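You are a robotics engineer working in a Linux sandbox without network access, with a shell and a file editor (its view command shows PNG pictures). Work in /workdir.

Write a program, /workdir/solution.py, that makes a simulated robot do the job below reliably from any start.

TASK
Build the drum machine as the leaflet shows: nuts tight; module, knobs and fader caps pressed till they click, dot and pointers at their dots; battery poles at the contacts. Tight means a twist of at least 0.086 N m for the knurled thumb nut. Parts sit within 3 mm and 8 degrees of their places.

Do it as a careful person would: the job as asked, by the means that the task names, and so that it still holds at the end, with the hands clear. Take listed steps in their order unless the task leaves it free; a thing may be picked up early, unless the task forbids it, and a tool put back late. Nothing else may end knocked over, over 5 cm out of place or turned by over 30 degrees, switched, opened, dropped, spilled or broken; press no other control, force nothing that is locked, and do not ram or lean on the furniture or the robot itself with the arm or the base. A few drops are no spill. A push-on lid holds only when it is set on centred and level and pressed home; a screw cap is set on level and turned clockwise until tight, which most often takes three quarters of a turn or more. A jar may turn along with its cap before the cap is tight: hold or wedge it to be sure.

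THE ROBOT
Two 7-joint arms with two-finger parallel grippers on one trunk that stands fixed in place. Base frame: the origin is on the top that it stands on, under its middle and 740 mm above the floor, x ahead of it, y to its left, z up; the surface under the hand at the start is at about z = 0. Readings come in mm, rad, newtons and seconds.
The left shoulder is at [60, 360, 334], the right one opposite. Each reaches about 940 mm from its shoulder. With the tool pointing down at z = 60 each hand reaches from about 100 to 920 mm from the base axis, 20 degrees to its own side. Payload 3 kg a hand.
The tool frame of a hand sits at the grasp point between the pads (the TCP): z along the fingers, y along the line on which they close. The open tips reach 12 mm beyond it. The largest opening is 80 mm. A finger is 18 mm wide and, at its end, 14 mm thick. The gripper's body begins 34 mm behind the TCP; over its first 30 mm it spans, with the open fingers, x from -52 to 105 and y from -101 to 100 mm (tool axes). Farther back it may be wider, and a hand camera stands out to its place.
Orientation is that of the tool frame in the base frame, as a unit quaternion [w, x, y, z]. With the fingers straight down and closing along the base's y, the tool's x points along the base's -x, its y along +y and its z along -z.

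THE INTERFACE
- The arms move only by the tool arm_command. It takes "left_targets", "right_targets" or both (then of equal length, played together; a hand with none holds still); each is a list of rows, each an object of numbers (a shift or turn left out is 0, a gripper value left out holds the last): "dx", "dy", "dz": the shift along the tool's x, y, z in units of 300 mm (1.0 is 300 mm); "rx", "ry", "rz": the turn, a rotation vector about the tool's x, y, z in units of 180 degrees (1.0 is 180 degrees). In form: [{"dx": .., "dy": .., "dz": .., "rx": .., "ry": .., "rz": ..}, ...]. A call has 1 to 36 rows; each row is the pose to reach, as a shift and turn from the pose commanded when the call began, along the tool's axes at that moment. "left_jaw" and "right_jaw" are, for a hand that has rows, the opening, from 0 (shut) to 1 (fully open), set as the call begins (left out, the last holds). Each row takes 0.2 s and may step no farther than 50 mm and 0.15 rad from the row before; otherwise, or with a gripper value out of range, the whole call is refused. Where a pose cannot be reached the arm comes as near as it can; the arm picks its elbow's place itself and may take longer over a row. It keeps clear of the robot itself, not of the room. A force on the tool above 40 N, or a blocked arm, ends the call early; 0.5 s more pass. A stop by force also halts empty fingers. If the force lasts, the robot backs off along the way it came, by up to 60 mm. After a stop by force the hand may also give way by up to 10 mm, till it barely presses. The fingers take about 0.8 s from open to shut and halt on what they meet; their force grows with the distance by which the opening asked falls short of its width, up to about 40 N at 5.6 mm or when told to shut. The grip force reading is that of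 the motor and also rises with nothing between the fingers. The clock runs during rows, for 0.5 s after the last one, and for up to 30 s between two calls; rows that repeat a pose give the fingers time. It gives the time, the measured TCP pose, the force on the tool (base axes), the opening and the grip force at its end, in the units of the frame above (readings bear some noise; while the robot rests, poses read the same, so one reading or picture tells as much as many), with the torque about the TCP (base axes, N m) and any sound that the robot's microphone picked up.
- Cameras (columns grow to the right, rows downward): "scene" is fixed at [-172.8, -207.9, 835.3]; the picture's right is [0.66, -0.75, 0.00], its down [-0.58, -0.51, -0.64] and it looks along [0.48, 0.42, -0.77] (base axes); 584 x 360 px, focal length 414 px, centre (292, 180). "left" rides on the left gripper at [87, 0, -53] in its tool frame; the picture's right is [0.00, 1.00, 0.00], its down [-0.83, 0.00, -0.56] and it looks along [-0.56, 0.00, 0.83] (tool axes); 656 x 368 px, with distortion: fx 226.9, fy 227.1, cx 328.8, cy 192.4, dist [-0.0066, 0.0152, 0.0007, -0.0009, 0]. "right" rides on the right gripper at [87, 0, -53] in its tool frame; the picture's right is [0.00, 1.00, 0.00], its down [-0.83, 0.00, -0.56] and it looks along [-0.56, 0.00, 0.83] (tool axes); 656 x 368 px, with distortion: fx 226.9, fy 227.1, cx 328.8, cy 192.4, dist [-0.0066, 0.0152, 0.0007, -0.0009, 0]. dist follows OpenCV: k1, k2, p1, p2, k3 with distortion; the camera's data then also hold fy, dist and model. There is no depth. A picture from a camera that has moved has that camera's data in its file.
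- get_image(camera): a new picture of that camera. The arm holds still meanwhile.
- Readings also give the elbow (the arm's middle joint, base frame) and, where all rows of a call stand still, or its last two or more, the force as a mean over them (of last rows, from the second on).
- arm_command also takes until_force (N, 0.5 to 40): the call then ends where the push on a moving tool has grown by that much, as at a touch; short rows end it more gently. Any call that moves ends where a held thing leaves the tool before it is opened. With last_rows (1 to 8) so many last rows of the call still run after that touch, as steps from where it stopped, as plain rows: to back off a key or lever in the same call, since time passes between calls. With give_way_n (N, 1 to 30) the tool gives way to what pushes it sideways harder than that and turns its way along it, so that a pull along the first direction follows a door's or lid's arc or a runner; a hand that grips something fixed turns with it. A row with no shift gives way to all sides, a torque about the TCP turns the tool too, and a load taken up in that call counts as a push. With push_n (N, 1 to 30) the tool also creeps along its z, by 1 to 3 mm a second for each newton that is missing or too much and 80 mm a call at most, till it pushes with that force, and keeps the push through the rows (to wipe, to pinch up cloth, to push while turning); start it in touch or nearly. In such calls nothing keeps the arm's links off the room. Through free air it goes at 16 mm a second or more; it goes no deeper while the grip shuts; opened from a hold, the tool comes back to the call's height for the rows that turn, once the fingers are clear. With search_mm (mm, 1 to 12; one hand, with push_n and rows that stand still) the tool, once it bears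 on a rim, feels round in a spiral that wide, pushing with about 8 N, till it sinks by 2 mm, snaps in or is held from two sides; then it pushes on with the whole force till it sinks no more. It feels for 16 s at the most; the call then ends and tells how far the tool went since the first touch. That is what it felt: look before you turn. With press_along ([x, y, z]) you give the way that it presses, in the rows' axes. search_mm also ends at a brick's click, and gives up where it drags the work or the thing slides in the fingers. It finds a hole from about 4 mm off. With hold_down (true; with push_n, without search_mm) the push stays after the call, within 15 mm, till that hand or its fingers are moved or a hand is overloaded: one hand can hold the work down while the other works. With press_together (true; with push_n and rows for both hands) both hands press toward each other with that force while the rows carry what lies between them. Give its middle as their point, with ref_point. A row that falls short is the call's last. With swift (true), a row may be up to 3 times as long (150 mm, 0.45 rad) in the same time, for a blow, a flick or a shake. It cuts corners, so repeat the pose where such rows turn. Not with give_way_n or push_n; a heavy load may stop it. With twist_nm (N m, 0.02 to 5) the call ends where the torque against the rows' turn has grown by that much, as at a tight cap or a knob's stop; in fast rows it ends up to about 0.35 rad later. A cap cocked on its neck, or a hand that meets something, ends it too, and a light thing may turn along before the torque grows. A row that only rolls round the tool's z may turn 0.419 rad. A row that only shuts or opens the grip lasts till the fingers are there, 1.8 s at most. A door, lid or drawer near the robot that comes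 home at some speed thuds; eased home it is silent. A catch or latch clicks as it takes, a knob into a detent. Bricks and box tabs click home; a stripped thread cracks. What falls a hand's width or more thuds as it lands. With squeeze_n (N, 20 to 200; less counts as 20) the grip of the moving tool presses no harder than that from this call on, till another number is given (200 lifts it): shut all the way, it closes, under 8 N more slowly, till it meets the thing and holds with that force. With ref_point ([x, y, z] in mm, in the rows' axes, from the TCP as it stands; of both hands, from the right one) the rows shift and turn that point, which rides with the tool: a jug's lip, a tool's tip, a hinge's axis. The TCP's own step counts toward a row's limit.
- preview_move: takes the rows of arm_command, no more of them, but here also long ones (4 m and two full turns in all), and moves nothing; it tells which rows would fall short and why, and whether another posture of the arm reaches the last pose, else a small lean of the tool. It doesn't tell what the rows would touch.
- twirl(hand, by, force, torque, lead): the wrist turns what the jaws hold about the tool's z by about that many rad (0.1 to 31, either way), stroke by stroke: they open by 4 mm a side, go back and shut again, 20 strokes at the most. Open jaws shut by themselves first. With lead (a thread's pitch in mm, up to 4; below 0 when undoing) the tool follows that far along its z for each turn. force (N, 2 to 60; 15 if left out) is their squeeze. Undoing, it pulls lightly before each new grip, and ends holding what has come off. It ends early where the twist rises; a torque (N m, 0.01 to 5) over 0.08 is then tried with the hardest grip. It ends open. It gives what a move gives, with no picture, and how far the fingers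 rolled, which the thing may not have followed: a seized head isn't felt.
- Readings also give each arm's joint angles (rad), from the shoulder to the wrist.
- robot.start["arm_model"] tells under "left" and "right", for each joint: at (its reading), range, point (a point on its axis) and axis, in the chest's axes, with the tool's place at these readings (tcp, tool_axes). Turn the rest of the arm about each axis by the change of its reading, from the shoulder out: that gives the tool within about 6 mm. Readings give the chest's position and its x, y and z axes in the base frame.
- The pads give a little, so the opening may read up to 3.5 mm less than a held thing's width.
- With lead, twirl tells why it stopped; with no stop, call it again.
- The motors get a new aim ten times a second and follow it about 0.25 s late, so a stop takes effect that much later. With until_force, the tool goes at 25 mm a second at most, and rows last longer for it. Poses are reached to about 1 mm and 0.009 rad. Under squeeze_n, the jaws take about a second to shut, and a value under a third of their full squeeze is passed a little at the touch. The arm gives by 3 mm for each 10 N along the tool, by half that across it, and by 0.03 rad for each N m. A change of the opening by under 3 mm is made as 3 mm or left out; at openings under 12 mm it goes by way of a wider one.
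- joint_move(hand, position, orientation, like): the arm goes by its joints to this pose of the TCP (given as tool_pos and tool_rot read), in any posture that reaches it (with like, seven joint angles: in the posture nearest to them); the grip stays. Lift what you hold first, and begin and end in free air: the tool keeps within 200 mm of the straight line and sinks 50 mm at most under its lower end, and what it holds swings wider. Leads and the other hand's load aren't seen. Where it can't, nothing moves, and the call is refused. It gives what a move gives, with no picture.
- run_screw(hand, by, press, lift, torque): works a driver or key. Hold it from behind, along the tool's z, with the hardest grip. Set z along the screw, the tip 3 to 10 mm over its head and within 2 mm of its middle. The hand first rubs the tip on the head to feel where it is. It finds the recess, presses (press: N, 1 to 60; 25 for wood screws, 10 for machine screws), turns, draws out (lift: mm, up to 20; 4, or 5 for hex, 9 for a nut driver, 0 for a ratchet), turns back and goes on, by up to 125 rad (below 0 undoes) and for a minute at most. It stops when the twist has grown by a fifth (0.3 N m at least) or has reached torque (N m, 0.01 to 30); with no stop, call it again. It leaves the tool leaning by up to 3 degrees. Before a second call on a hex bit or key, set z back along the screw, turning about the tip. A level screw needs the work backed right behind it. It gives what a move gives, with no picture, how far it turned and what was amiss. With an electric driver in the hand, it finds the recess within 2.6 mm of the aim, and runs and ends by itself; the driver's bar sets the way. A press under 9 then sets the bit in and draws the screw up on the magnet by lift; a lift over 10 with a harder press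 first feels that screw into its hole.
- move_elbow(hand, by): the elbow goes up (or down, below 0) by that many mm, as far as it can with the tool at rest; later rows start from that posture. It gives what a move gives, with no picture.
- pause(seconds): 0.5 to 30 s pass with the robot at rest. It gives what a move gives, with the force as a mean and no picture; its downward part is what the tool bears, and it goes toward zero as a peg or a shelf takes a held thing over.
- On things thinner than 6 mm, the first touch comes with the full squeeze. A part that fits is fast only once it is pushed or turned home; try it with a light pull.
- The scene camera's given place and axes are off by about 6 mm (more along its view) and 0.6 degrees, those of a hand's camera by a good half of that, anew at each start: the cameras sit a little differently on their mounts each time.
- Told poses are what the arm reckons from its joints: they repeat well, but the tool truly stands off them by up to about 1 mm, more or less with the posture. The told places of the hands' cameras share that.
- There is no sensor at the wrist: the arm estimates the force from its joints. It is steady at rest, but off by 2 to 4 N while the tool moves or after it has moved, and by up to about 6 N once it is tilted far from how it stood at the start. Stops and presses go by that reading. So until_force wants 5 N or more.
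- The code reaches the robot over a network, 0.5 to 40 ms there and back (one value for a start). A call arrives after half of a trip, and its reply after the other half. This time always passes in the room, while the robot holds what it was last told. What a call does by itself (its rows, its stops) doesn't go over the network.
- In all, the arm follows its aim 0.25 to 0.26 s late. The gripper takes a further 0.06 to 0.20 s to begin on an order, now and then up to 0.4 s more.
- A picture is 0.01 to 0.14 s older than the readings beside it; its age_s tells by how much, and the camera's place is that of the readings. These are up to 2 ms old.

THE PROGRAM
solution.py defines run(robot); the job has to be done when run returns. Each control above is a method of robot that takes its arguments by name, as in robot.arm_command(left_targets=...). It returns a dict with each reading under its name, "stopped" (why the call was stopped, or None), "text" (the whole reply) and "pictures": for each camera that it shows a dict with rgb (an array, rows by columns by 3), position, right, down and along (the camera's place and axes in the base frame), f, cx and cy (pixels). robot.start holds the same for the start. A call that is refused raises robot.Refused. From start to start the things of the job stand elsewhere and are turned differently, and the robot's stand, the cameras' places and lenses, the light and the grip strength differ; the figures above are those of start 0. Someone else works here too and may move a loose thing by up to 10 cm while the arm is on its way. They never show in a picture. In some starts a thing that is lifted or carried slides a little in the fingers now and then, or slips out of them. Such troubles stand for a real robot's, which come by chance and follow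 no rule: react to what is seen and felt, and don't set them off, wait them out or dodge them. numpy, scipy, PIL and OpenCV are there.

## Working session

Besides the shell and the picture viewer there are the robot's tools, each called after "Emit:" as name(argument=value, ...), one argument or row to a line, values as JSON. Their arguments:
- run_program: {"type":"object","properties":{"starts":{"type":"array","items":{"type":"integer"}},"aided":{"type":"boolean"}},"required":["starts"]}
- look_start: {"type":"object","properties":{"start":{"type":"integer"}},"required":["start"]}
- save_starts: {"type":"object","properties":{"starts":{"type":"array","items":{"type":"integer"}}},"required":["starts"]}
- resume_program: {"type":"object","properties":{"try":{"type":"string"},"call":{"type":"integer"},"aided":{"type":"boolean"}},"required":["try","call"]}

Start 0 reads:
clock: 0.0
left_tool_pos: [392.1, 476.0, 305.9]
left_tool_rot: [0.0, -0.001, 1.0, 0.0]
left_force: [0.0, 0.0, 0.0]
left_torque: [0.0, 0.0, 0.0]
left_width: 80.1
left_grip_force: 0.0
left_joint angles: [-0.342, -0.588, 0.005, 2.707, 0.003, 1.025, -0.339]
left_elbow: [-40.0, 324.2, 643.1]
right_tool_pos: [521.3, 56.2, 262.3]
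right_tool_rot: [-0.001, 0.0, 1.0, 0.0]
right_force: [0.0, 0.0, 0.0]
right_torque: [0.0, 0.0, 0.0]
right_width: 80.1
right_grip_force: 0.0
right_joint angles: [0.663, 0.286, 0.077, 1.874, -0.024, 0.983, 0.752]
right_elbow: [188.9, -250.9, 614.1]
chest position: [-0.1, 0.1, 334.1]
chest axes: [[1.0, 0.0004, 0.0], [-0.0004, 1.0, 0.0], [0.0, 0.0, 1.0]]
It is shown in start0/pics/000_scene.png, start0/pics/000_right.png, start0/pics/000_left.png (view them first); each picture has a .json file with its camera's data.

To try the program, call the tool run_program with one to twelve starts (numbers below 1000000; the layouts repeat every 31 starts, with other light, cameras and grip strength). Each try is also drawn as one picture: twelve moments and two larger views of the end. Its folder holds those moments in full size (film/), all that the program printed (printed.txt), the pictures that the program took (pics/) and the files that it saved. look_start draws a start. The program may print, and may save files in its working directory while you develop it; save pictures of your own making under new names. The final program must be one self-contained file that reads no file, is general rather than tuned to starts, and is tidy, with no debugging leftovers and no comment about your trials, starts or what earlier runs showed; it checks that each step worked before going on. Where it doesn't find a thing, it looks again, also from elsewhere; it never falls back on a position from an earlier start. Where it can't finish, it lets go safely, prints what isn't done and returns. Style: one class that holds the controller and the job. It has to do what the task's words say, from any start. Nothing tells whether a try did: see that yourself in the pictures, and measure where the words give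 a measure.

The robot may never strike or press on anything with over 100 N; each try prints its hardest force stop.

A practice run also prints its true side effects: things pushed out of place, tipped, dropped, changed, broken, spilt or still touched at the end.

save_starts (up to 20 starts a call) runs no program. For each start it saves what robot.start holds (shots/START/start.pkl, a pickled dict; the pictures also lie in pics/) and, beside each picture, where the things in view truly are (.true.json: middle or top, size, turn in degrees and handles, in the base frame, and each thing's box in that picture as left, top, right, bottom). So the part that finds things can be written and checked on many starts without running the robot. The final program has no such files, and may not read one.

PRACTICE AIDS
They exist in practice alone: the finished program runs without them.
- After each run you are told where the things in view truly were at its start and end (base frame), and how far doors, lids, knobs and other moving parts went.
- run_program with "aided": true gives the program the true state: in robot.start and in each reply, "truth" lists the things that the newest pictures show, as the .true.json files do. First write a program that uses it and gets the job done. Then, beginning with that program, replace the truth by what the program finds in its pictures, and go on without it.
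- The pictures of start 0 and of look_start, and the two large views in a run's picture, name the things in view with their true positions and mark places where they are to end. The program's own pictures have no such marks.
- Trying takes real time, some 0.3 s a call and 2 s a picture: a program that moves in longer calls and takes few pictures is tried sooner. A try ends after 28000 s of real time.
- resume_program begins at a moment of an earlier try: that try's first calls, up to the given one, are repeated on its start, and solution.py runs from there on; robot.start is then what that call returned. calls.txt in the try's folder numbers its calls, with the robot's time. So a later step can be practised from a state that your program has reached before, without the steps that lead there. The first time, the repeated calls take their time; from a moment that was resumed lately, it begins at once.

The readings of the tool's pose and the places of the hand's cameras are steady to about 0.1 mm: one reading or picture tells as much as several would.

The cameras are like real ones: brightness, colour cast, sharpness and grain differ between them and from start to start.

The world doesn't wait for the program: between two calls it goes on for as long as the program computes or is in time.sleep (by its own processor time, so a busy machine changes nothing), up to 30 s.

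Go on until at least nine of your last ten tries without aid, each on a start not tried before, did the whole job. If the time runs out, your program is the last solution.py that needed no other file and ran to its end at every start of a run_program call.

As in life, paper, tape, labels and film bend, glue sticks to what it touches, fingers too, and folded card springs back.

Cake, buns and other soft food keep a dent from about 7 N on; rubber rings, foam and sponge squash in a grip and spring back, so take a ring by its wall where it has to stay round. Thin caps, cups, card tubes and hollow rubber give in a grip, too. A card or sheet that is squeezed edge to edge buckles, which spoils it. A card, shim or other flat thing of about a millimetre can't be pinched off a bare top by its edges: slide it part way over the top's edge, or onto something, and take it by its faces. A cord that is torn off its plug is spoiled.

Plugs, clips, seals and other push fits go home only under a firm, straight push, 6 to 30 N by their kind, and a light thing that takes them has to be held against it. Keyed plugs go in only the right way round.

```bash
cd /workdir; ls -laR . | head -60; nproc; free -g; python3 --version; python3 -c "import cv2, scipy, numpy; print(cv2.__version__, scipy.__version__, numpy.__version__)"; pip list 2>/dev/null
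```

```text
.:
total 16
drwxr-xr-x  4 agent agent 4096 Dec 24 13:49 .
drwxr-xr-x 22 root  root  4096 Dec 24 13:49 ..
drwxr-xr-x  2 agent agent 4096 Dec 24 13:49 pics
drwxr-xr-x  3 agent agent 4096 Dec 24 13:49 start0

./pics:
total 8
drwxr-xr-x 2 agent agent 4096 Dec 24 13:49 .
drwxr-xr-x 4 agent agent 4096 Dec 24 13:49 ..

./start0:
total 12
drwxr-xr-x 3 agent agent 4096 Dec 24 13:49 .
drwxr-xr-x 4 agent agent 4096 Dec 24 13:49 ..
drwxr-xr-x 2 agent agent 4096 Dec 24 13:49 pics

./start0/pics:
total 1016
drwxr-xr-x 2 agent agent   4096 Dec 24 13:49 .
drwxr-xr-x 3 agent agent   4096 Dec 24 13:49 ..
-rw-r--r-- 1 agent agent    273 Jan  1  1970 000_left.json
-rw-r--r-- 1 agent agent 314894 Jan  1  1970 000_left.png
-rw-r--r-- 1 agent agent    271 Jan  1  1970 000_right.json
-rw-r--r-- 1 agent agent 349730 Jan  1  1970 000_right.png
-rw-r--r-- 1 agent agent    197 Jan  1  1970 000_scene.json
-rw-r--r-- 1 agent agent 351985 Jan  1  1970 000_scene.png
2
               total        used        free      shared  buff/cache   available
Mem:               3           0           3           0           0           3
Swap:              0           0           0
Python 3.13.15
4.12.0 1.16.1 2.3.5
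```

View /workdir/start0/pics/000_scene.png

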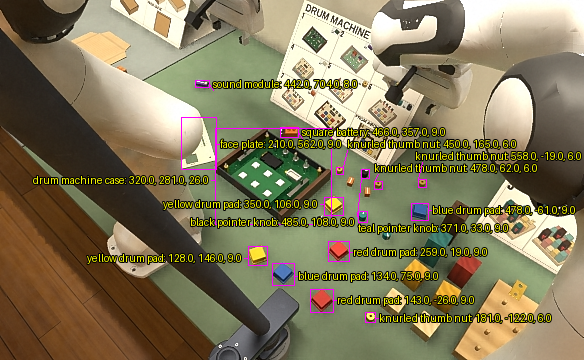

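View /workdir/start0/pics/000_right.png

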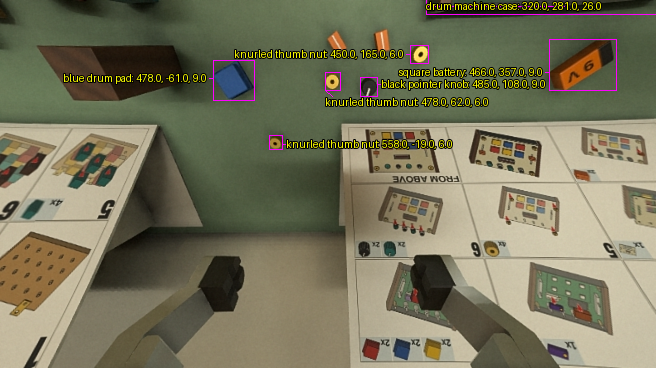

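View /workdir/start0/pics/000_left.png

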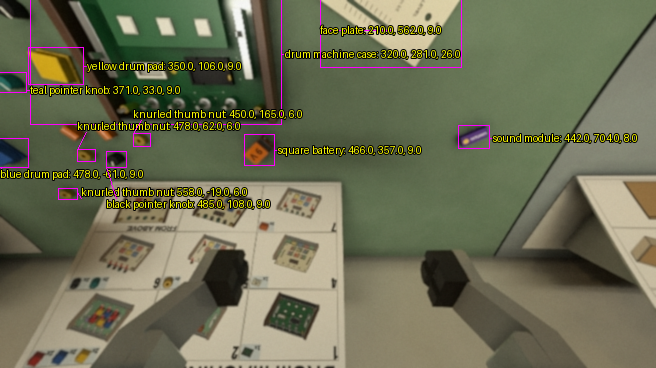

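Emit:
save_starts(
  starts=[0,1,2,3,4,5,6,7,8,9,10,11,12,13,14,15,16,17,18,19],
)

```text
shots/0: start.pkl, pics/000_scene.true.json, pics/000_right.true.json, pics/000_left.true.json
shots/1: start.pkl, pics/000_scene.true.json, pics/000_right.true.json, pics/000_left.true.json
shots/2: start.pkl, pics/000_scene.true.json, pics/000_right.true.json, pics/000_left.true.json
shots/3: start.pkl, pics/000_scene.true.json, pics/000_right.true.json, pics/000_left.true.json
shots/4: start.pkl, pics/000_scene.true.json, pics/000_right.true.json, pics/000_left.true.json
shots/5: start.pkl, pics/000_scene.true.json, pics/000_right.true.json, pics/000_left.true.json
shots/6: start.pkl, pics/000_scene.true.json, pics/000_right.true.json, pics/000_left.true.json
shots/7: start.pkl, pics/000_scene.true.json, pics/000_right.true.json, pics/000_left.true.json
shots/8: start.pkl, pics/000_scene.true.json, pics/000_right.true.json, pics/000_left.true.json
shots/9: start.pkl, pics/000_scene.true.json, pics/000_right.true.json, pics/000_left.true.json
shots/10: start.pkl, pics/000_scene.true.json, pics/000_right.true.json, pics/000_left.true.json
shots/11: start.pkl, pics/000_scene.true.json, pics/000_right.true.json, pics/000_left.true.json
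shots/12: start.pkl, pics/000_scene.true.json, pics/000_right.true.json, pics/000_left.true.json
shots/13: start.pkl, pics/000_scene.true.json, pics/000_right.true.json, pics/000_left.true.json
shots/14: start.pkl, pics/000_scene.true.json, pics/000_right.true.json, pics/000_left.true.json
shots/15: start.pkl, pics/000_scene.true.json, pics/000_right.true.json, pics/000_left.true.json
shots/16: start.pkl, pics/000_scene.true.json, pics/000_right.true.json, pics/000_left.true.json
shots/17: start.pkl, pics/000_scene.true.json, pics/000_right.true.json, pics/000_left.true.json
shots/18: start.pkl, pics/000_scene.true.json, pics/000_right.true.json, pics/000_left.true.json
shots/19: start.pkl, pics/000_scene.true.json, pics/000_right.true.json, pics/000_left.true.json
```

```bash
cd /workdir; cat start0/pics/*.json; echo; ls shots/0 shots/0/pics; for f in shots/0/pics/*true.json; do echo $f; cat $f; echo; done
```

```text
{"position": [305.1, 475.6, 360.3], "right": [-0.0012, 1.0, -0.0014], "down": [0.8276, 0.0017, 0.5613], "along": [0.5613, -0.0005, -0.8276], "f": 226.9, "cx": 328.8, "cy": 192.4, "fy": 227.1, "dist": [-0.0066, 0.0152, 0.0007, -0.0009, 0], "model": "radial", "age_s": 0.039}{"position": [435.3, 56.3, 315.5], "right": [0.0008, 1.0, -0.001], "down": [0.8281, -0.0002, 0.5606], "along": [0.5606, -0.0013, -0.8281], "f": 226.9, "cx": 328.8, "cy": 192.4, "fy": 227.1, "dist": [-0.0066, 0.0152, 0.0007, -0.0009, 0], "model": "radial", "age_s": 0.048}{"position": [-172.8, -207.9, 835.3], "right": [0.6616, -0.7498, 0.0], "down": [-0.5778, -0.5098, -0.6374], "along": [0.4779, 0.4217, -0.7705], "f": 414.2, "cx": 292.0, "cy": 180.0, "age_s": 0.016}
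shots/0:
pics
start.pkl

shots/0/pics:
000_left.json
000_left.png
000_left.true.json
000_right.json
000_right.png
000_right.true.json
000_scene.json
000_scene.png
000_scene.true.json
shots/0/pics/000_left.true.json
{"time_s": 0.0, "things": [{"name": "drum machine case", "centre": [320.0, 281.0, 26.0], "size": [234.0, 186.0, 52.0], "yaw": -90.0, "tilt": 0, "foot_top_z": [0.0, 52.0], "box": [30, -12, 281, 124]}, {"name": "square battery", "centre": [466.0, 357.0, 9.0], "size": [49.0, 26.0, 17.0], "yaw": -48.0, "tilt": 0, "foot_top_z": [0.0, 17.0], "box": [244, 134, 274, 165]}, {"name": "red drum pad", "centre": [259.0, 19.0, 9.0], "size": [34.0, 34.0, 18.0], "yaw": 81.0, "tilt": 0, "foot_top_z": [0.0, 18.0]}, {"name": "blue drum pad", "centre": [134.0, 75.0, 9.0], "size": [34.0, 34.0, 18.0], "yaw": -90.0, "tilt": 0, "foot_top_z": [0.0, 18.0]}, {"name": "yellow drum pad", "centre": [350.0, 106.0, 9.0], "size": [34.0, 34.0, 18.0], "yaw": -10.0, "tilt": 0, "foot_top_z": [0.0, 18.0], "box": [28, 47, 83, 84]}, {"name": "blue drum pad", "centre": [478.0, -61.0, 9.0], "size": [34.0, 34.0, 18.0], "yaw": 114.0, "tilt": 0, "foot_top_z": [0.0, 18.0], "box": [-25, 138, 28, 167]}, {"name": "yellow drum pad", "centre": [128.0, 146.0, 9.0], "size": [34.0, 34.0, 18.0], "yaw": -118.0, "tilt": 0, "foot_top_z": [0.0, 18.0]}, {"name": "red drum pad", "centre": [143.0, -26.0, 9.0], "size": [34.0, 34.0, 18.0], "yaw": 173.0, "tilt": 0, "foot_top_z": [0.0, 18.0]}, {"name": "face plate", "centre": [210.0, 562.0, 9.0], "size": [208.0, 180.0, 18.0], "yaw": -28.0, "tilt": 0, "foot_top_z": [0.0, 18.0], "box": [320, -2, 461, 67]}, {"name": "sound module", "centre": [442.0, 704.0, 8.0], "size": [40.0, 18.0, 15.0], "yaw": 118.0, "tilt": 0, "foot_top_z": [0.0, 15.0], "box": [458, 125, 489, 148]}, {"name":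 "knurled thumb nut", "centre": [478.0, 62.0, 6.0], "size": [18.0, 17.0, 12.0], "yaw": -100.0, "tilt": 0, "foot_top_z": [0.0, 12.0], "box": [77, 149, 95, 161]}, {"name": "knurled thumb nut", "centre": [181.0, -122.0, 6.0], "size": [18.0, 17.0, 12.0], "yaw": 113.0, "tilt": 0, "foot_top_z": [0.0, 12.0]}, {"name": "knurled thumb nut", "centre": [558.0, -19.0, 6.0], "size": [18.0, 17.0, 12.0], "yaw": -24.0, "tilt": 0, "foot_top_z": [0.0, 12.0], "box": [58, 188, 77, 199]}, {"name": "knurled thumb nut", "centre": [450.0, 165.0, 6.0], "size": [18.0, 17.0, 12.0], "yaw": 102.0, "tilt": 0, "foot_top_z": [0.0, 12.0], "box": [133, 133, 150, 146]}, {"name": "black pointer knob", "centre": [485.0, 108.0, 9.0], "size": [19.0, 19.0, 17.0], "yaw": -103.0, "tilt": 0, "foot_top_z": [0.0, 17.0], "box": [106, 151, 126, 167]}, {"name": "teal pointer knob", "centre": [371.0, 33.0, 9.0], "size": [19.0, 19.0, 17.0], "yaw": -67.0, "tilt": 0, "foot_top_z": [0.0, 17.0], "box": [-11, 72, 26, 92]}]}
shots/0/pics/000_right.true.json
{"time_s": 0.0, "things": [{"name": "drum machine case", "centre": [320.0, 281.0, 26.0], "size": [234.0, 186.0, 52.0], "yaw": -90.0, "tilt": 0, "foot_top_z": [0.0, 52.0], "box": [426, -21, 703, 14]}, {"name": "square battery", "centre": [466.0, 357.0, 9.0], "size": [49.0, 26.0, 17.0], "yaw": -48.0, "tilt": 0, "foot_top_z": [0.0, 17.0], "box": [549, 39, 616, 90]}, {"name": "red drum pad", "centre": [259.0, 19.0, 9.0], "size": [34.0, 34.0, 18.0], "yaw": 81.0, "tilt": 0, "foot_top_z": [0.0, 18.0]}, {"name": "blue drum pad", "centre": [134.0, 75.0, 9.0], "size": [34.0, 34.0, 18.0], "yaw": -90.0, "tilt": 0, "foot_top_z": [0.0, 18.0]}, {"name": "yellow drum pad", "centre": [350.0, 106.0, 9.0], "size": [34.0, 34.0, 18.0], "yaw": -10.0, "tilt": 0, "foot_top_z": [0.0, 18.0]}, {"name":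 "blue drum pad", "centre": [478.0, -61.0, 9.0], "size": [34.0, 34.0, 18.0], "yaw": 114.0, "tilt": 0, "foot_top_z": [0.0, 18.0], "box": [213, 60, 254, 100]}, {"name": "yellow drum pad", "centre": [128.0, 146.0, 9.0], "size": [34.0, 34.0, 18.0], "yaw": -118.0, "tilt": 0, "foot_top_z": [0.0, 18.0]}, {"name": "red drum pad", "centre": [143.0, -26.0, 9.0], "size": [34.0, 34.0, 18.0], "yaw": 173.0, "tilt": 0, "foot_top_z": [0.0, 18.0]}, {"name": "face plate", "centre": [210.0, 562.0, 9.0], "size": [208.0, 180.0, 18.0], "yaw": -28.0, "tilt": 0, "foot_top_z": [0.0, 18.0]}, {"name": "sound module", "centre": [442.0, 704.0, 8.0], "size": [40.0, 18.0, 15.0], "yaw": 118.0, "tilt": 0, "foot_top_z": [0.0, 15.0]}, {"name": "knurled thumb nut", "centre": [478.0, 62.0, 6.0], "size": [18.0, 17.0, 12.0], "yaw": -100.0, "tilt": 0, "foot_top_z": [0.0, 12.0], "box": [325, 72, 340, 90]}, {"name": "knurled thumb nut", "centre": [181.0, -122.0, 6.0], "size": [18.0, 17.0, 12.0], "yaw": 113.0, "tilt": 0, "foot_top_z": [0.0, 12.0]}, {"name": "knurled thumb nut", "centre": [558.0, -19.0, 6.0], "size": [18.0, 17.0, 12.0], "yaw": -24.0, "tilt": 0, "foot_top_z": [0.0, 12.0], "box": [269, 135, 282, 149]}, {"name": "knurled thumb nut", "centre": [450.0, 165.0, 6.0], "size": [18.0, 17.0, 12.0], "yaw": 102.0, "tilt": 0, "foot_top_z": [0.0, 12.0], "box": [410, 45, 428, 63]}, {"name": "black pointer knob", "centre": [485.0, 108.0, 9.0], "size": [19.0, 19.0, 17.0], "yaw": -103.0, "tilt": 0, "foot_top_z": [0.0, 17.0], "box": [360, 77, 377, 96]}, {"name": "teal pointer knob", "centre": [371.0, 33.0, 9.0], "size": [19.0, 19.0, 17.0], "yaw": -67.0, "tilt": 0, "foot_top_z": [0.0, 17.0]}]}
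shots/0/pics/000_scene.true.json
{"time_s": 0.0, "things": [{"name": "drum machine case", "centre": [320.0, 281.0, 26.0], "size": [234.0, 186.0, 52.0], "yaw": -90.0, "tilt": 0, "foot_top_z": [0.0, 52.0], "box": [215, 128, 331, 224]}, {"name": "square battery", "centre": [466.0, 357.0, 9.0], "size": [49.0, 26.0, 17.0], "yaw": -48.0, "tilt": 0, "foot_top_z": [0.0, 17.0], "box": [280, 127, 298, 137]}, {"name": "red drum pad", "centre": [259.0, 19.0, 9.0], "size": [34.0, 34.0, 18.0], "yaw": 81.0, "tilt": 0, "foot_top_z": [0.0, 18.0], "box": [328, 241, 349, 261]}, {"name": "blue drum pad", "centre": [134.0, 75.0, 9.0], "size": [34.0, 34.0, 18.0], "yaw": -90.0, "tilt": 0, "foot_top_z": [0.0, 18.0], "box": [272, 263, 294, 285]}, {"name": "yellow drum pad", "centre": [350.0, 106.0, 9.0], "size": [34.0, 34.0, 18.0], "yaw": -10.0, "tilt": 0, "foot_top_z": [0.0, 18.0], "box": [324, 197, 343, 215]}, {"name": "blue drum pad", "centre": [478.0, -61.0, 9.0], "size": [34.0, 34.0, 18.0], "yaw": 114.0, "tilt": 0, "foot_top_z": [0.0, 18.0], "box": [411, 203, 428, 220]}, {"name": "yellow drum pad", "centre": [128.0, 146.0, 9.0], "size": [34.0, 34.0, 18.0], "yaw": -118.0, "tilt": 0, "foot_top_z": [0.0, 18.0], "box": [248, 246, 267, 265]}, {"name": "red drum pad", "centre": [143.0, -26.0, 9.0], "size": [34.0, 34.0, 18.0], "yaw": 173.0, "tilt": 0, "foot_top_z": [0.0, 18.0], "box": [310, 289, 333, 312]}, {"name": "face plate", "centre": [210.0, 562.0, 9.0], "size": [208.0, 180.0, 18.0], "yaw": -28.0, "tilt": 0, "foot_top_z": [0.0, 18.0], "box": [181, 117, 216, 169]}, {"name": "sound module", "centre": [442.0, 704.0, 8.0], "size": [40.0, 18.0, 15.0], "yaw": 118.0, "tilt": 0, "foot_top_z": [0.0, 15.0], "box": [195, 80, 209, 87]}, {"name": "knurled thumb nut", "centre": [478.0, 62.0, 6.0], "size":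 [18.0, 17.0, 12.0], "yaw": -100.0, "tilt": 0, "foot_top_z": [0.0, 12.0], "box": [374, 181, 382, 189]}, {"name": "knurled thumb nut", "centre": [181.0, -122.0, 6.0], "size": [18.0, 17.0, 12.0], "yaw": 113.0, "tilt": 0, "foot_top_z": [0.0, 12.0], "box": [365, 312, 375, 322]}, {"name": "knurled thumb nut", "centre": [558.0, -19.0, 6.0], "size": [18.0, 17.0, 12.0], "yaw": -24.0, "tilt": 0, "foot_top_z": [0.0, 12.0], "box": [418, 179, 426, 187]}, {"name": "knurled thumb nut", "centre": [450.0, 165.0, 6.0], "size": [18.0, 17.0, 12.0], "yaw": 102.0, "tilt": 0, "foot_top_z": [0.0, 12.0], "box": [336, 167, 343, 174]}, {"name": "black pointer knob", "centre": [485.0, 108.0, 9.0], "size": [19.0, 19.0, 17.0], "yaw": -103.0, "tilt": 0, "foot_top_z": [0.0, 17.0], "box": [361, 169, 369, 178]}, {"name": "teal pointer knob", "centre": [371.0, 33.0, 9.0], "size": [19.0, 19.0, 17.0], "yaw": -67.0, "tilt": 0, "foot_top_z": [0.0, 17.0], "box": [358, 211, 367, 222]}]}
```

Emit:
save_starts(
  starts=[20,21,22,23,24,25,26,27,28,29,30],
)

```text
shots/20: start.pkl, pics/000_scene.true.json, pics/000_right.true.json, pics/000_left.true.json
shots/21: start.pkl, pics/000_scene.true.json, pics/000_right.true.json, pics/000_left.true.json
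shots/22: start.pkl, pics/000_scene.true.json, pics/000_right.true.json, pics/000_left.true.json
shots/23: start.pkl, pics/000_scene.true.json, pics/000_right.true.json, pics/000_left.true.json
shots/24: start.pkl, pics/000_scene.true.json, pics/000_right.true.json, pics/000_left.true.json
shots/25: start.pkl, pics/000_scene.true.json, pics/000_right.true.json, pics/000_left.true.json
shots/26: start.pkl, pics/000_scene.true.json, pics/000_right.true.json, pics/000_left.true.json
shots/27: start.pkl, pics/000_scene.true.json, pics/000_right.true.json, pics/000_left.true.json
shots/28: start.pkl, pics/000_scene.true.json, pics/000_right.true.json, pics/000_left.true.json
shots/29: start.pkl, pics/000_scene.true.json, pics/000_right.true.json, pics/000_left.true.json
shots/30: start.pkl, pics/000_scene.true.json, pics/000_right.true.json, pics/000_left.true.json
```

```bash
cd /workdir; mkdir -p tmp; cat > tmp/mont.py <<'E'
import sys,cv2,numpy as np
def mont(files,out,cols=3,scale=1.0,labels=None):
    ims=[cv2.imread(f) if isinstance(f,str) else f for f in files]
    ims=[cv2.resize(i,None,fx=scale,fy=scale,interpolation=cv2.INTER_CUBIC if scale>1 else cv2.INTER_AREA) for i in ims]
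    h=max(i.shape[0] for i in ims); w=max(i.shape[1] for i in ims)
    rows=(len(ims)+cols-1)//cols
    M=np.zeros((rows*h,cols*w,3),np.uint8)
    for k,i in enumerate(ims):
        r,c=divmod(k,cols); M[r*h:r*h+i.shape[0],c*w:c*w+i.shape[1]]=i
        lab=labels[k] if labels else (files[k][-28:] if isinstance(files[k],str) else str(k))
        cv2.putText(M,lab,(c*w+3,r*h+14),0,0.45,(0,255,255),1)
    cv2.imwrite(out,M)
if __name__=='__main__':
    mont(sys.argv[4:],sys.argv[1],int(sys.argv[2]),float(sys.argv[3]))
E
python3 tmp/mont.py tmp/a.png 3 1 shots/{0,1,2,3,4,5,6,7,8}/pics/000_scene.png
python3 tmp/mont.py tmp/b.png 1 2.5 shots/0/pics/000_right.png
python3 - <<'E'
import pickle
s=pickle.load(open('/workdir/shots/0/start.pkl','rb'))
for k,v in s.items():
    if k=='pictures':
        for c,p in v.items(): print(c,{a:b for a,b in p.items() if a!='rgb'})
    else: print(k,':',v)
E
```

```text
stopped : None
text : clock: 0.0
left_tool_pos: [392.1, 476.0, 305.9]
left_tool_rot: [0.0, -0.001, 1.0, 0.0]
left_force: [0.0, 0.0, 0.0]
left_torque: [0.0, 0.0, 0.0]
left_width: 80.1
left_grip_force: 0.0
left_joint angles: [-0.342, -0.588, 0.005, 2.707, 0.003, 1.025, -0.339]
left_elbow: [-40.0, 324.2, 643.1]
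right_tool_pos: [521.3, 56.2, 262.3]
right_tool_rot: [-0.001, 0.0, 1.0, 0.0]
right_force: [0.0, 0.0, 0.0]
right_torque: [0.0, 0.0, 0.0]
right_width: 80.1
right_grip_force: 0.0
right_joint angles: [0.663, 0.286, 0.077, 1.874, -0.024, 0.983, 0.752]
right_elbow: [188.9, -250.9, 614.1]
chest position: [-0.1, 0.1, 334.1]
chest axes: [[1.0, 0.0004, 0.0], [-0.0004, 1.0, 0.0], [0.0, 0.0, 1.0]]
clock : 0.0
left_tool_pos : [392.1, 476.0, 305.9]
left_tool_rot : [0.0, -0.001, 1.0, 0.0]
left_force : [0.0, 0.0, 0.0]
left_torque : [0.0, 0.0, 0.0]
left_width : 80.1
left_grip_force : 0.0
left_joint angles : [-0.342, -0.588, 0.005, 2.707, 0.003, 1.025, -0.339]
left_elbow : [-40.0, 324.2, 643.1]
right_tool_pos : [521.3, 56.2, 262.3]
right_tool_rot : [-0.001, 0.0, 1.0, 0.0]
right_force : [0.0, 0.0, 0.0]
right_torque : [0.0, 0.0, 0.0]
right_width : 80.1
right_grip_force : 0.0
right_joint angles : [0.663, 0.286, 0.077, 1.874, -0.024, 0.983, 0.752]
right_elbow : [188.9, -250.9, 614.1]
chest position : [-0.1, 0.1, 334.1]
chest axes : [[1.0, 0.0004, 0.0], [-0.0004, 1.0, 0.0], [0.0, 0.0, 1.0]]
scene {'position': array([-172.8, -207.9,  835.3]), 'right': array([ 0.6616, -0.7498,  0.    ]), 'down': array([-0.5778, -0.5098, -0.6374]), 'along': array([ 0.4779,  0.4217, -0.7705]), 'f': 414.2, 'cx': 292.0, 'cy': 180.0, 'age_s': 0.016}
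right {'position': array([435.3,  56.3, 315.5]), 'right': array([ 8.e-04,  1.e+00, -1.e-03]), 'down': array([ 8.281e-01, -2.000e-04,  5.606e-01]), 'along': array([ 0.5606, -0.0013, -0.8281]), 'f': 226.9, 'cx': 328.8, 'cy': 192.4, 'fy': 227.1, 'dist': array([-0.0066,  0.0152,  0.0007, -0.0009,  0.    ]), 'model': 'radial', 'age_s': 0.048}
left {'position': array([305.1, 475.6, 360.3]), 'right': array([-0.0012,  1.    , -0.0014]), 'down': array([0.8276, 0.0017, 0.5613]), 'along': array([ 5.613e-01, -5.000e-04, -8.276e-01]), 'f': 226.9, 'cx': 328.8, 'cy': 192.4, 'fy': 227.1, 'dist': array([-0.0066,  0.0152,  0.0007, -0.0009,  0.    ]), 'model': 'radial', 'age_s': 0.039}
arm_model : {'left': {'at': [-0.34174, -0.58818, 0.00593, 2.70648, 0.00419, 1.02364, -0.3379], 'range': [[-2.86234, 2.86234], [-1.72788, 1.72788], [-2.86234, 2.86234], [0.10472, 3.03687], [-2.86234, 2.86234], [-0.57596, 3.12414], [-3.64774, 2.07694]], 'point': [[60.0, 360.0, 0.0], [60.0, 360.0, 0.0], [-105.2, 301.3, 262.9], [-40.4, 323.8, 308.7], [309.5, 446.7, 179.2], [309.5, 446.7, 179.2], [392.4, 475.9, 72.2]], 'axis': [[0.0, 0.0, -1.0], [-0.335, 0.9422, 0.0], [0.5228, 0.1859, -0.832], [-0.3304, 0.9439, 0.0033], [-0.8053, -0.2837, 0.5206], [-0.3325, 0.9431, -0.0003], [0.0003, 0.0005, 1.0]], 'slides': [False, False, False, False, False, False, False], 'tcp': [392.4, 475.8, -27.8], 'tool_axes': [[-1.0, -0.001, 0.0003], [-0.001, 1.0, -0.0005], [-0.0003, -0.0005, -1.0]]}, 'right': {'at': [0.66305, 0.28641, 0.07645, 1.87379, -0.02496, 0.98297, 0.75136], 'range': [[-2.86234, 2.86234], [-1.72788, 1.72788], [-2.86234, 2.86234], [0.10472, 3.03687], [-2.86234, 2.86234], [-0.57596, 3.12414], [-3.64774, 2.07694]], 'point': [[60.0, -360.0, 0.0], [60.0, -360.0, 0.0], [130.4, -305.0, 303.2], [188.7, -251.5, 279.9], [457.1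, -3.9, 135.4], [457.1, -3.9, 135.4], [521.4, 56.1, 28.3]], 'axis': [[0.0, 0.0, 1.0], [-0.6156, 0.7881, 0.0], [0.2227, 0.1739, 0.9593], [-0.6715, 0.7407, 0.0216], [0.6082, 0.5675, -0.5551], [-0.6818, 0.7315, 0.0008], [-0.0011, 0.0001, -1.0]], 'slides': [False, False, False, False, False, False, False], 'tcp': [521.3, 56.1, -71.7], 'tool_axes': [[-1.0, 0.0012, 0.0011], [0.0012, 1.0, 0.0001], [-0.0011, 0.0001, -1.0]]}}
```

View /workdir/tmp/a.png

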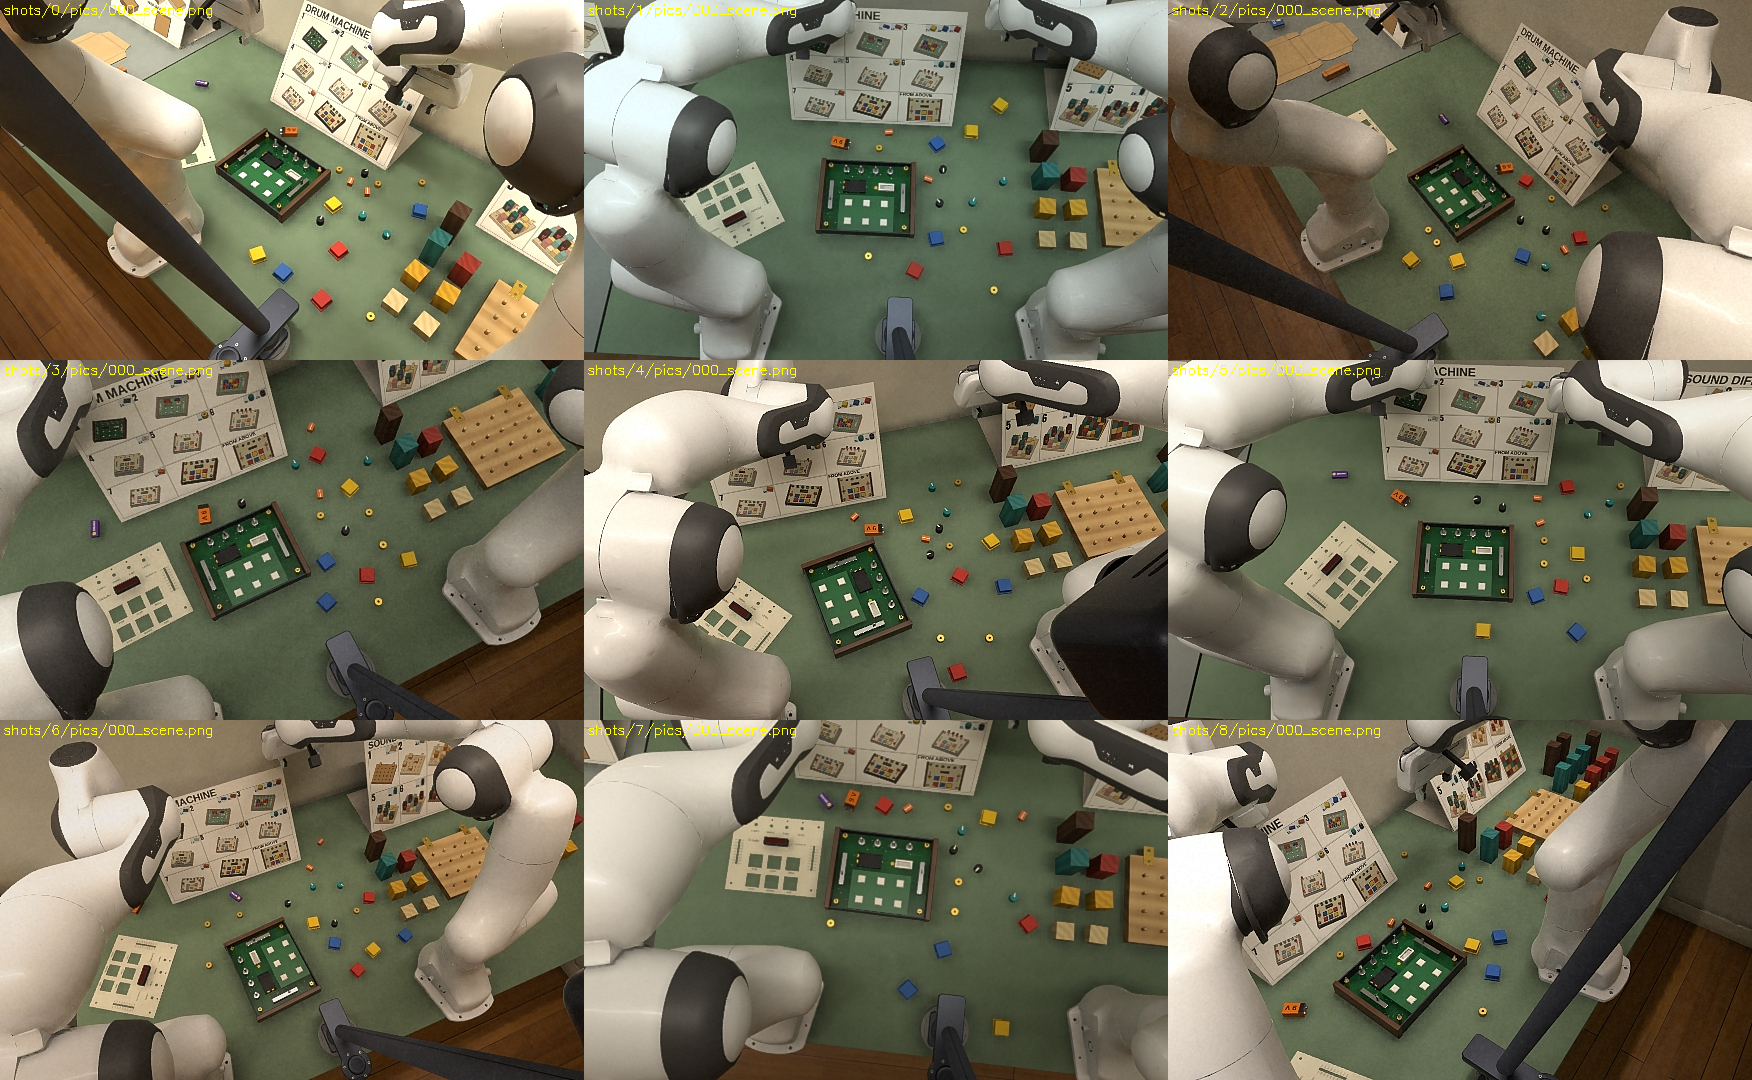

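View /workdir/tmp/b.png

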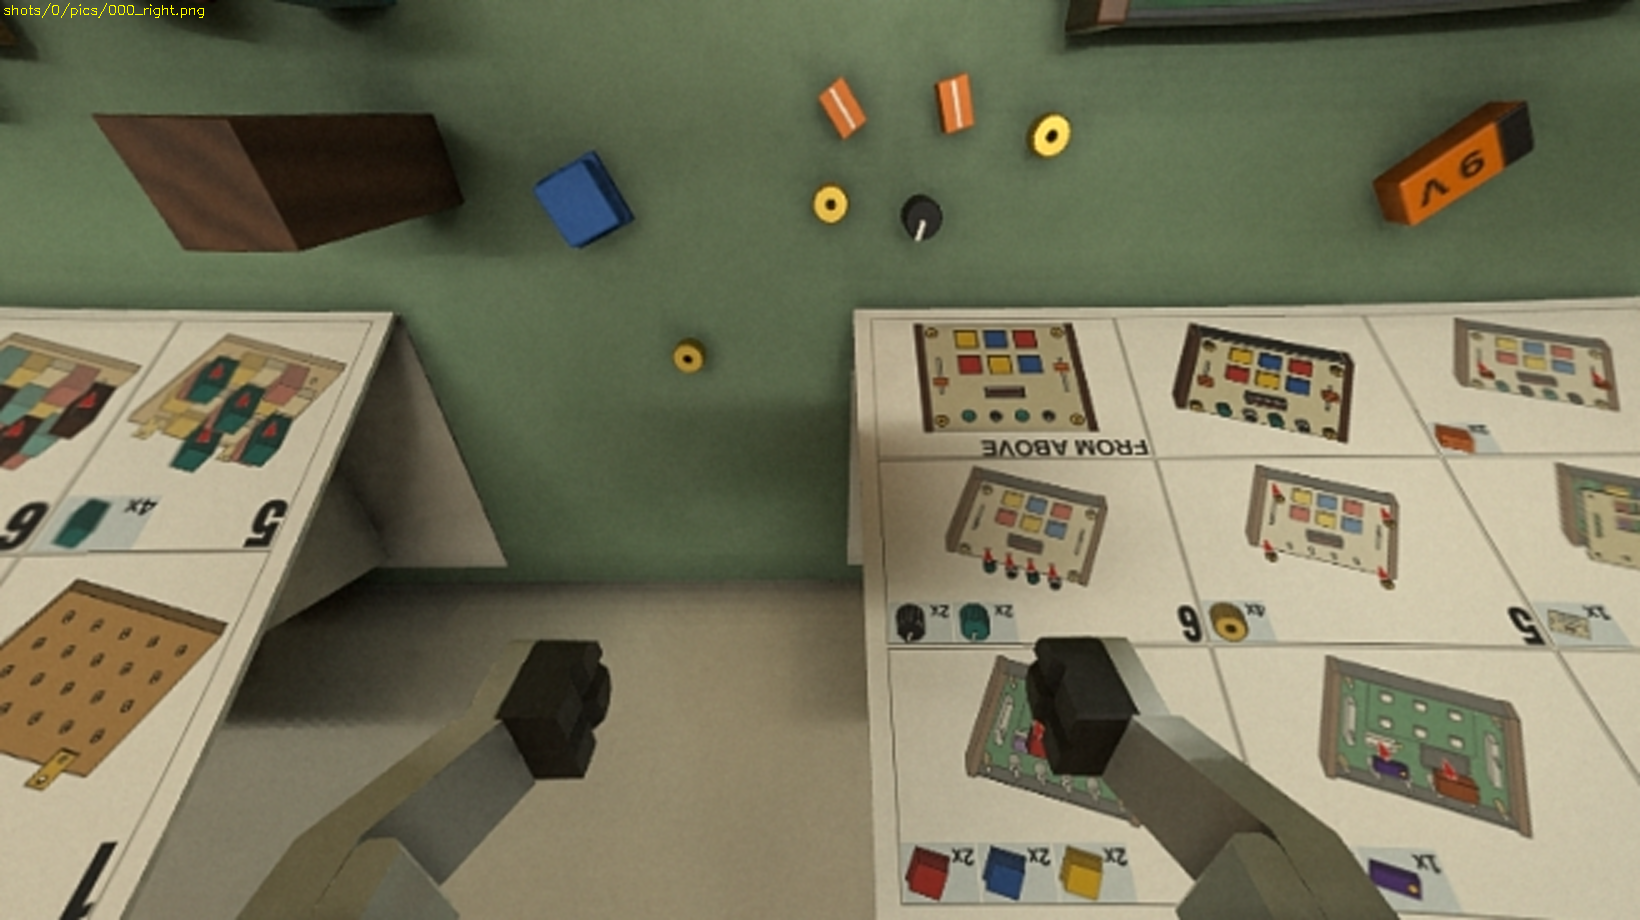

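```bash
cd /workdir; python3 - <<'E'
import json,glob,pickle
import numpy as np
np.set_printoptions(linewidth=200,suppress=True)
for s in range(31):
    th={}
    for c in ['scene','left','right']:
        for t in json.load(open(f'shots/{s}/pics/000_{c}.true.json'))['things']:
            th[(t['name'],tuple(t['centre']))]=t
    st=pickle.load(open(f'shots/{s}/start.pkl','rb'))
    out=[]
    for n in ['drum machine case','face plate','square battery','sound module']:
        for k,t in th.items():
            if k[0]==n: out.append(f"{n[:6]} {t['centre'][0]:.0f},{t['centre'][1]:.0f},{t['centre'][2]:.0f} y{t['yaw']:.0f}")
    print(s,len(th),' | '.join(out), st['left_tool_pos'],st['right_tool_pos'],st['chest position'])
names={}
for s in range(31):
    for c in ['scene','left','right']:
        for t in json.load(open(f'shots/{s}/pics/000_{c}.true.json'))['things']:
            names.setdefault(t['name'],{})[(s,tuple(t['centre']))]=t
for n,d in names.items():
    P=np.array([t['centre'] for t in d.values()])
    print(n,len(d),P.min(0),P.max(0),{tuple(t['size']) for t in d.values()},{t['tilt'] for t in d.values()}, {k for t in d.values() for k in t})
E
python3 tmp/mont.py tmp/a.png 3 0.95 shots/{1,2,3,4,5,6}/pics/000_{left,right}.png
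```

```text
0 16 drum m 320,281,26 y-90 | face p 210,562,9 y-28 | square 466,357,9 y-48 | sound  442,704,8 y118 [392.1, 476.0, 305.9] [521.3, 56.2, 262.3] [-0.1, 0.1, 334.1]
1 16 drum m 320,85,26 y-90 | face p 278,417,9 y122 | square 468,160,9 y79 [609.7, 220.7, 254.2] [619.6, -251.9, 270.8] [0.1, -0.0, 334.1]
2 16 drum m 320,285,26 y-90 | face p 171,625,9 y91 | square 466,277,9 y-26 | sound  438,534,8 y-94 [359.8, 510.0, 353.0] [545.9, 7.9, 311.7] [-0.2, 0.0, 334.0]
3 16 drum m 317,93,26 y-90 | face p 352,349,9 y-88 | square 462,131,9 y164 | sound  538,371,8 y-19 [585.4, 315.6, 313.8] [579.9, -188.0, 331.1] [0.1, 0.2, 334.1]
4 16 drum m 270,88,26 y-172 | face p 284,375,9 y-139 | square 437,1,9 y78 | sound  462,438,8 y120 [534.5, 165.0, 268.4] [475.3, -272.0, 335.6] [-0.1, -0.2, 334.1]
5 16 drum m 310,31,26 y-90 | face p 275,324,9 y-35 | square 477,198,9 y57 | sound  539,363,8 y-86 [580.7, 203.0, 290.2] [512.1, -216.8, 315.7] [-0.0, 0.1, 334.0]
6 16 drum m 231,91,26 y4 | face p 361,446,9 y148 | square 567,396,9 y139 | sound  484,111,8 y28 [461.8, 287.6, 354.0] [668.4, -173.3, 290.1] [-0.0, -0.1, 333.9]
7 16 drum m 319,167,26 y-91 | face p 342,416,9 y-89 | square 487,256,9 y-14 | sound  481,316,8 y46 [480.7, 393.5, 288.2] [553.0, -86.3, 292.4] [-0.0, 0.0, 333.9]
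8 16 drum m 314,-88,26 y-91 | face p 257,243,9 y-75 | square 442,108,9 y35 | sound  649,184,8 y139 [659.4, 7.1, 265.0] [438.8, -382.6, 300.4] [0.1, 0.2, 334.1]
9 16 drum m 209,112,26 y-148 | face p 254,414,9 y-128 | square 422,185,9 y164 | sound  470,370,8 y-143 [522.4, 227.2, 263.0] [575.7, -178.1, 273.4] [-0.1, -0.0, 334.1]
10 16 drum m 320,285,26 y-90 | face p 240,569,9 y141 | square 523,607,9 y-30 | sound  417,488,8 y105 [366.1, 563.3, 323.6] [556.8, 58.4, 329.3] [-0.1, -0.1, 333.9]
11 16 drum m 312,97,26 y-91 | face p 391,353,9 y3 | square 456,81,9 y28 | sound  466,143,8 y172 [525.7, 202.9, 286.3] [567.1, -263.8, 257.9] [-0.1, 0.1, 334.0]
12 16 drum m 322,281,26 y-89 | face p 242,544,9 y-6 | square 399,456,9 y-95 | sound  479,481,8 y85 [352.5, 406.2, 307.6] [519.6, 8.3, 273.2] [-0.0, -0.2, 333.9]
13 16 drum m 302,85,26 y-93 | face p 273,419,9 y-138 | square 454,369,9 y-50 | sound  445,245,8 y-1 [590.0, 295.9, 244.9] [526.2, -220.5, 351.1] [0.1, -0.1, 334.0]
14 16 drum m 316,106,26 y-90 | face p 360,488,9 y67 | square 468,41,9 y26 | sound  482,282,8 y-9 [542.1, 344.9, 265.8] [518.0, -147.2, 344.5] [-0.1, 0.0, 334.2]
15 16 drum m 307,95,26 y-90 | face p 289,390,9 y84 | square 451,267,9 y-38 | sound  442,362,8 y86 [561.7, 298.2, 260.2] [645.1, -252.3, 256.0] [-0.0, -0.2, 334.2]
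16 16 drum m 314,-26,26 y-82 | face p 295,256,9 y-146 | square 482,86,9 y-117 | sound  494,246,8 y-65 [558.2, 145.6, 293.0] [529.7, -307.7, 255.8] [-0.0, -0.2, 334.0]
17 16 drum m 320,-115,26 y-90 | face p 172,176,9 y106 | square 451,-6,9 y89 | sound  335,162,8 y15 [512.9, -56.3, 346.2] [442.0, -532.9, 329.5] [-0.0, 0.1, 334.0]
18 16 drum m 270,85,26 y-90 | face p 267,401,9 y93 | square 451,396,9 y178 | sound  441,128,8 y119 [497.3, 348.1, 245.2] [623.7, -96.2, 298.7] [0.0, 0.1, 334.0]
19 16 drum m 320,85,26 y-90 | face p 260,418,9 y177 | square 458,414,9 y-85 | sound  494,219,8 y-117 [446.2, 338.0, 313.5] [568.5, -141.7, 344.9] [-0.2, 0.0, 333.8]
20 16 drum m 276,21,26 y-177 | face p 322,308,9 y6 | square 475,206,9 y110 | sound  556,283,8 y173 [552.7, 86.8, 306.4] [608.9, -315.8, 256.4] [-0.1, -0.0, 333.8]
21 16 drum m 353,-9,26 y-174 | face p 302,301,9 y-174 | square 475,180,9 y73 | sound  495,297,8 y47 [515.3, 116.4, 309.7] [531.8, -413.0, 252.2] [0.0, 0.1, 334.0]
22 16 drum m 271,127,26 y-157 | face p 345,423,9 y-37 | square 459,143,9 y-174 | sound  600,364,8 y126 [499.9, 252.1, 251.5] [634.0, -164.1, 330.6] [0.2, -0.0, 333.9]
23 16 drum m 294,64,26 y-89 | face p 275,400,9 y-66 | square 459,199,9 y-169 | sound  458,353,8 y-177 [506.0, 213.3, 324.9] [597.2, -317.9, 256.9] [0.2, 0.2, 334.0]
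24 16 drum m 295,321,26 y-111 | face p 216,617,9 y-38 | square 484,619,9 y-43 | sound  455,332,8 y-110 [339.6, 524.4, 249.0] [571.7, 33.9, 332.9] [0.1, 0.0, 334.1]
25 16 drum m 361,83,26 y-179 | face p 270,337,9 y-119 | square 143,23,9 y108 | sound  446,457,8 y-47 [608.2, 294.8, 261.5] [631.2, -158.5, 350.9] [-0.2, 0.2, 334.1]
26 16 drum m 308,101,26 y-85 | face p 267,375,9 y-156 | square 438,400,9 y-113 | sound  578,363,8 y33 [559.4, 324.4, 267.6] [627.7, -95.6, 279.3] [-0.0, -0.1, 334.1]
27 16 drum m 320,85,26 y-90 | face p 255,403,9 y-74 | square 419,335,9 y-167 | sound  458,220,8 y125 [522.5, 302.3, 307.3] [649.2, -132.8, 275.0] [0.0, -0.0, 334.0]
28 16 drum m 264,126,26 y-6 | face p 316,409,9 y-58 | square 452,216,9 y97 | sound  468,117,8 y115 [539.9, 393.7, 277.4] [496.6, -140.3, 259.3] [-0.1, 0.1, 334.0]
29 16 drum m 333,206,26 y-87 | face p 283,533,9 y-2 | square 448,566,9 y-103 | sound  468,304,8 y20 [411.4, 530.7, 267.3] [555.9, 64.0, 281.4] [-0.1, -0.1, 334.0]
30 16 drum m 315,52,26 y-92 | face p 219,345,9 y-90 | square 570,316,9 y-49 | sound  483,212,8 y136 [636.6, 215.8, 270.9] [587.2, -238.3, 304.3] [0.2, -0.1, 334.1]
drum machine case 31 [ 209. -115.   26.] [361. 321.  26.] {(234.0, 186.0, 52.0)} {0} {'centre', 'yaw', 'foot_top_z', 'tilt', 'name', 'size', 'box'}
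square battery 31 [143.  -6.   9.] [570. 619.   9.] {(49.0, 26.0, 17.0)} {0} {'centre', 'yaw', 'foot_top_z', 'tilt', 'name', 'size', 'box'}
red drum pad 59 [  47. -471.    9.] [628. 322.   9.] {(34.0, 34.0, 18.0)} {0} {'centre', 'yaw', 'foot_top_z', 'tilt', 'name', 'size', 'box'}
blue drum pad 61 [  53. -389.    9.] [582. 204.   9.] {(34.0, 34.0, 18.0)} {0} {'centre', 'yaw', 'foot_top_z', 'tilt', 'name', 'size', 'box'}
yellow drum pad 60 [  15. -433.    9.] [599. 195.   9.] {(34.0, 34.0, 18.0)} {0} {'centre', 'yaw', 'foot_top_z', 'tilt', 'name', 'size', 'box'}
face plate 31 [171. 176.   9.] [391. 625.   9.] {(208.0, 180.0, 18.0)} {0} {'centre', 'yaw', 'foot_top_z', 'tilt', 'name', 'size', 'box'}
sound module 30 [335. 111.   8.] [649. 704.   8.] {(40.0, 18.0, 15.0)} {0} {'centre', 'yaw', 'foot_top_z', 'tilt', 'name', 'size', 'box'}
knurled thumb nut 117 [  83. -452.    6.] [620. 268.   6.] {(18.0, 17.0, 12.0)} {0} {'centre', 'yaw', 'foot_top_z', 'tilt', 'name', 'size', 'box'}
black pointer knob 36 [ 235. -295.    9.] [493. 199.   9.] {(19.0, 19.0, 17.0)} {0} {'centre', 'yaw', 'foot_top_z', 'tilt', 'name', 'size', 'box'}
teal pointer knob 35 [ 260. -444.    9.] [512.  59.   9.] {(19.0, 19.0, 17.0)} {0} {'centre', 'yaw', 'foot_top_z', 'tilt', 'name', 'size', 'box'}
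fader cap 3 [ 370. -117.    7.] [444. -64.   7.] {(20.0, 13.0, 14.0)} {0} {'centre', 'yaw', 'foot_top_z', 'tilt', 'name', 'size'}
drum machine leaflet 2 [626. -31. 133.] [629.  85. 133.] {(420.0, 193.0, 265.0)} {0} {'centre', 'yaw', 'foot_top_z', 'tilt', 'name', 'size', 'box'}
```

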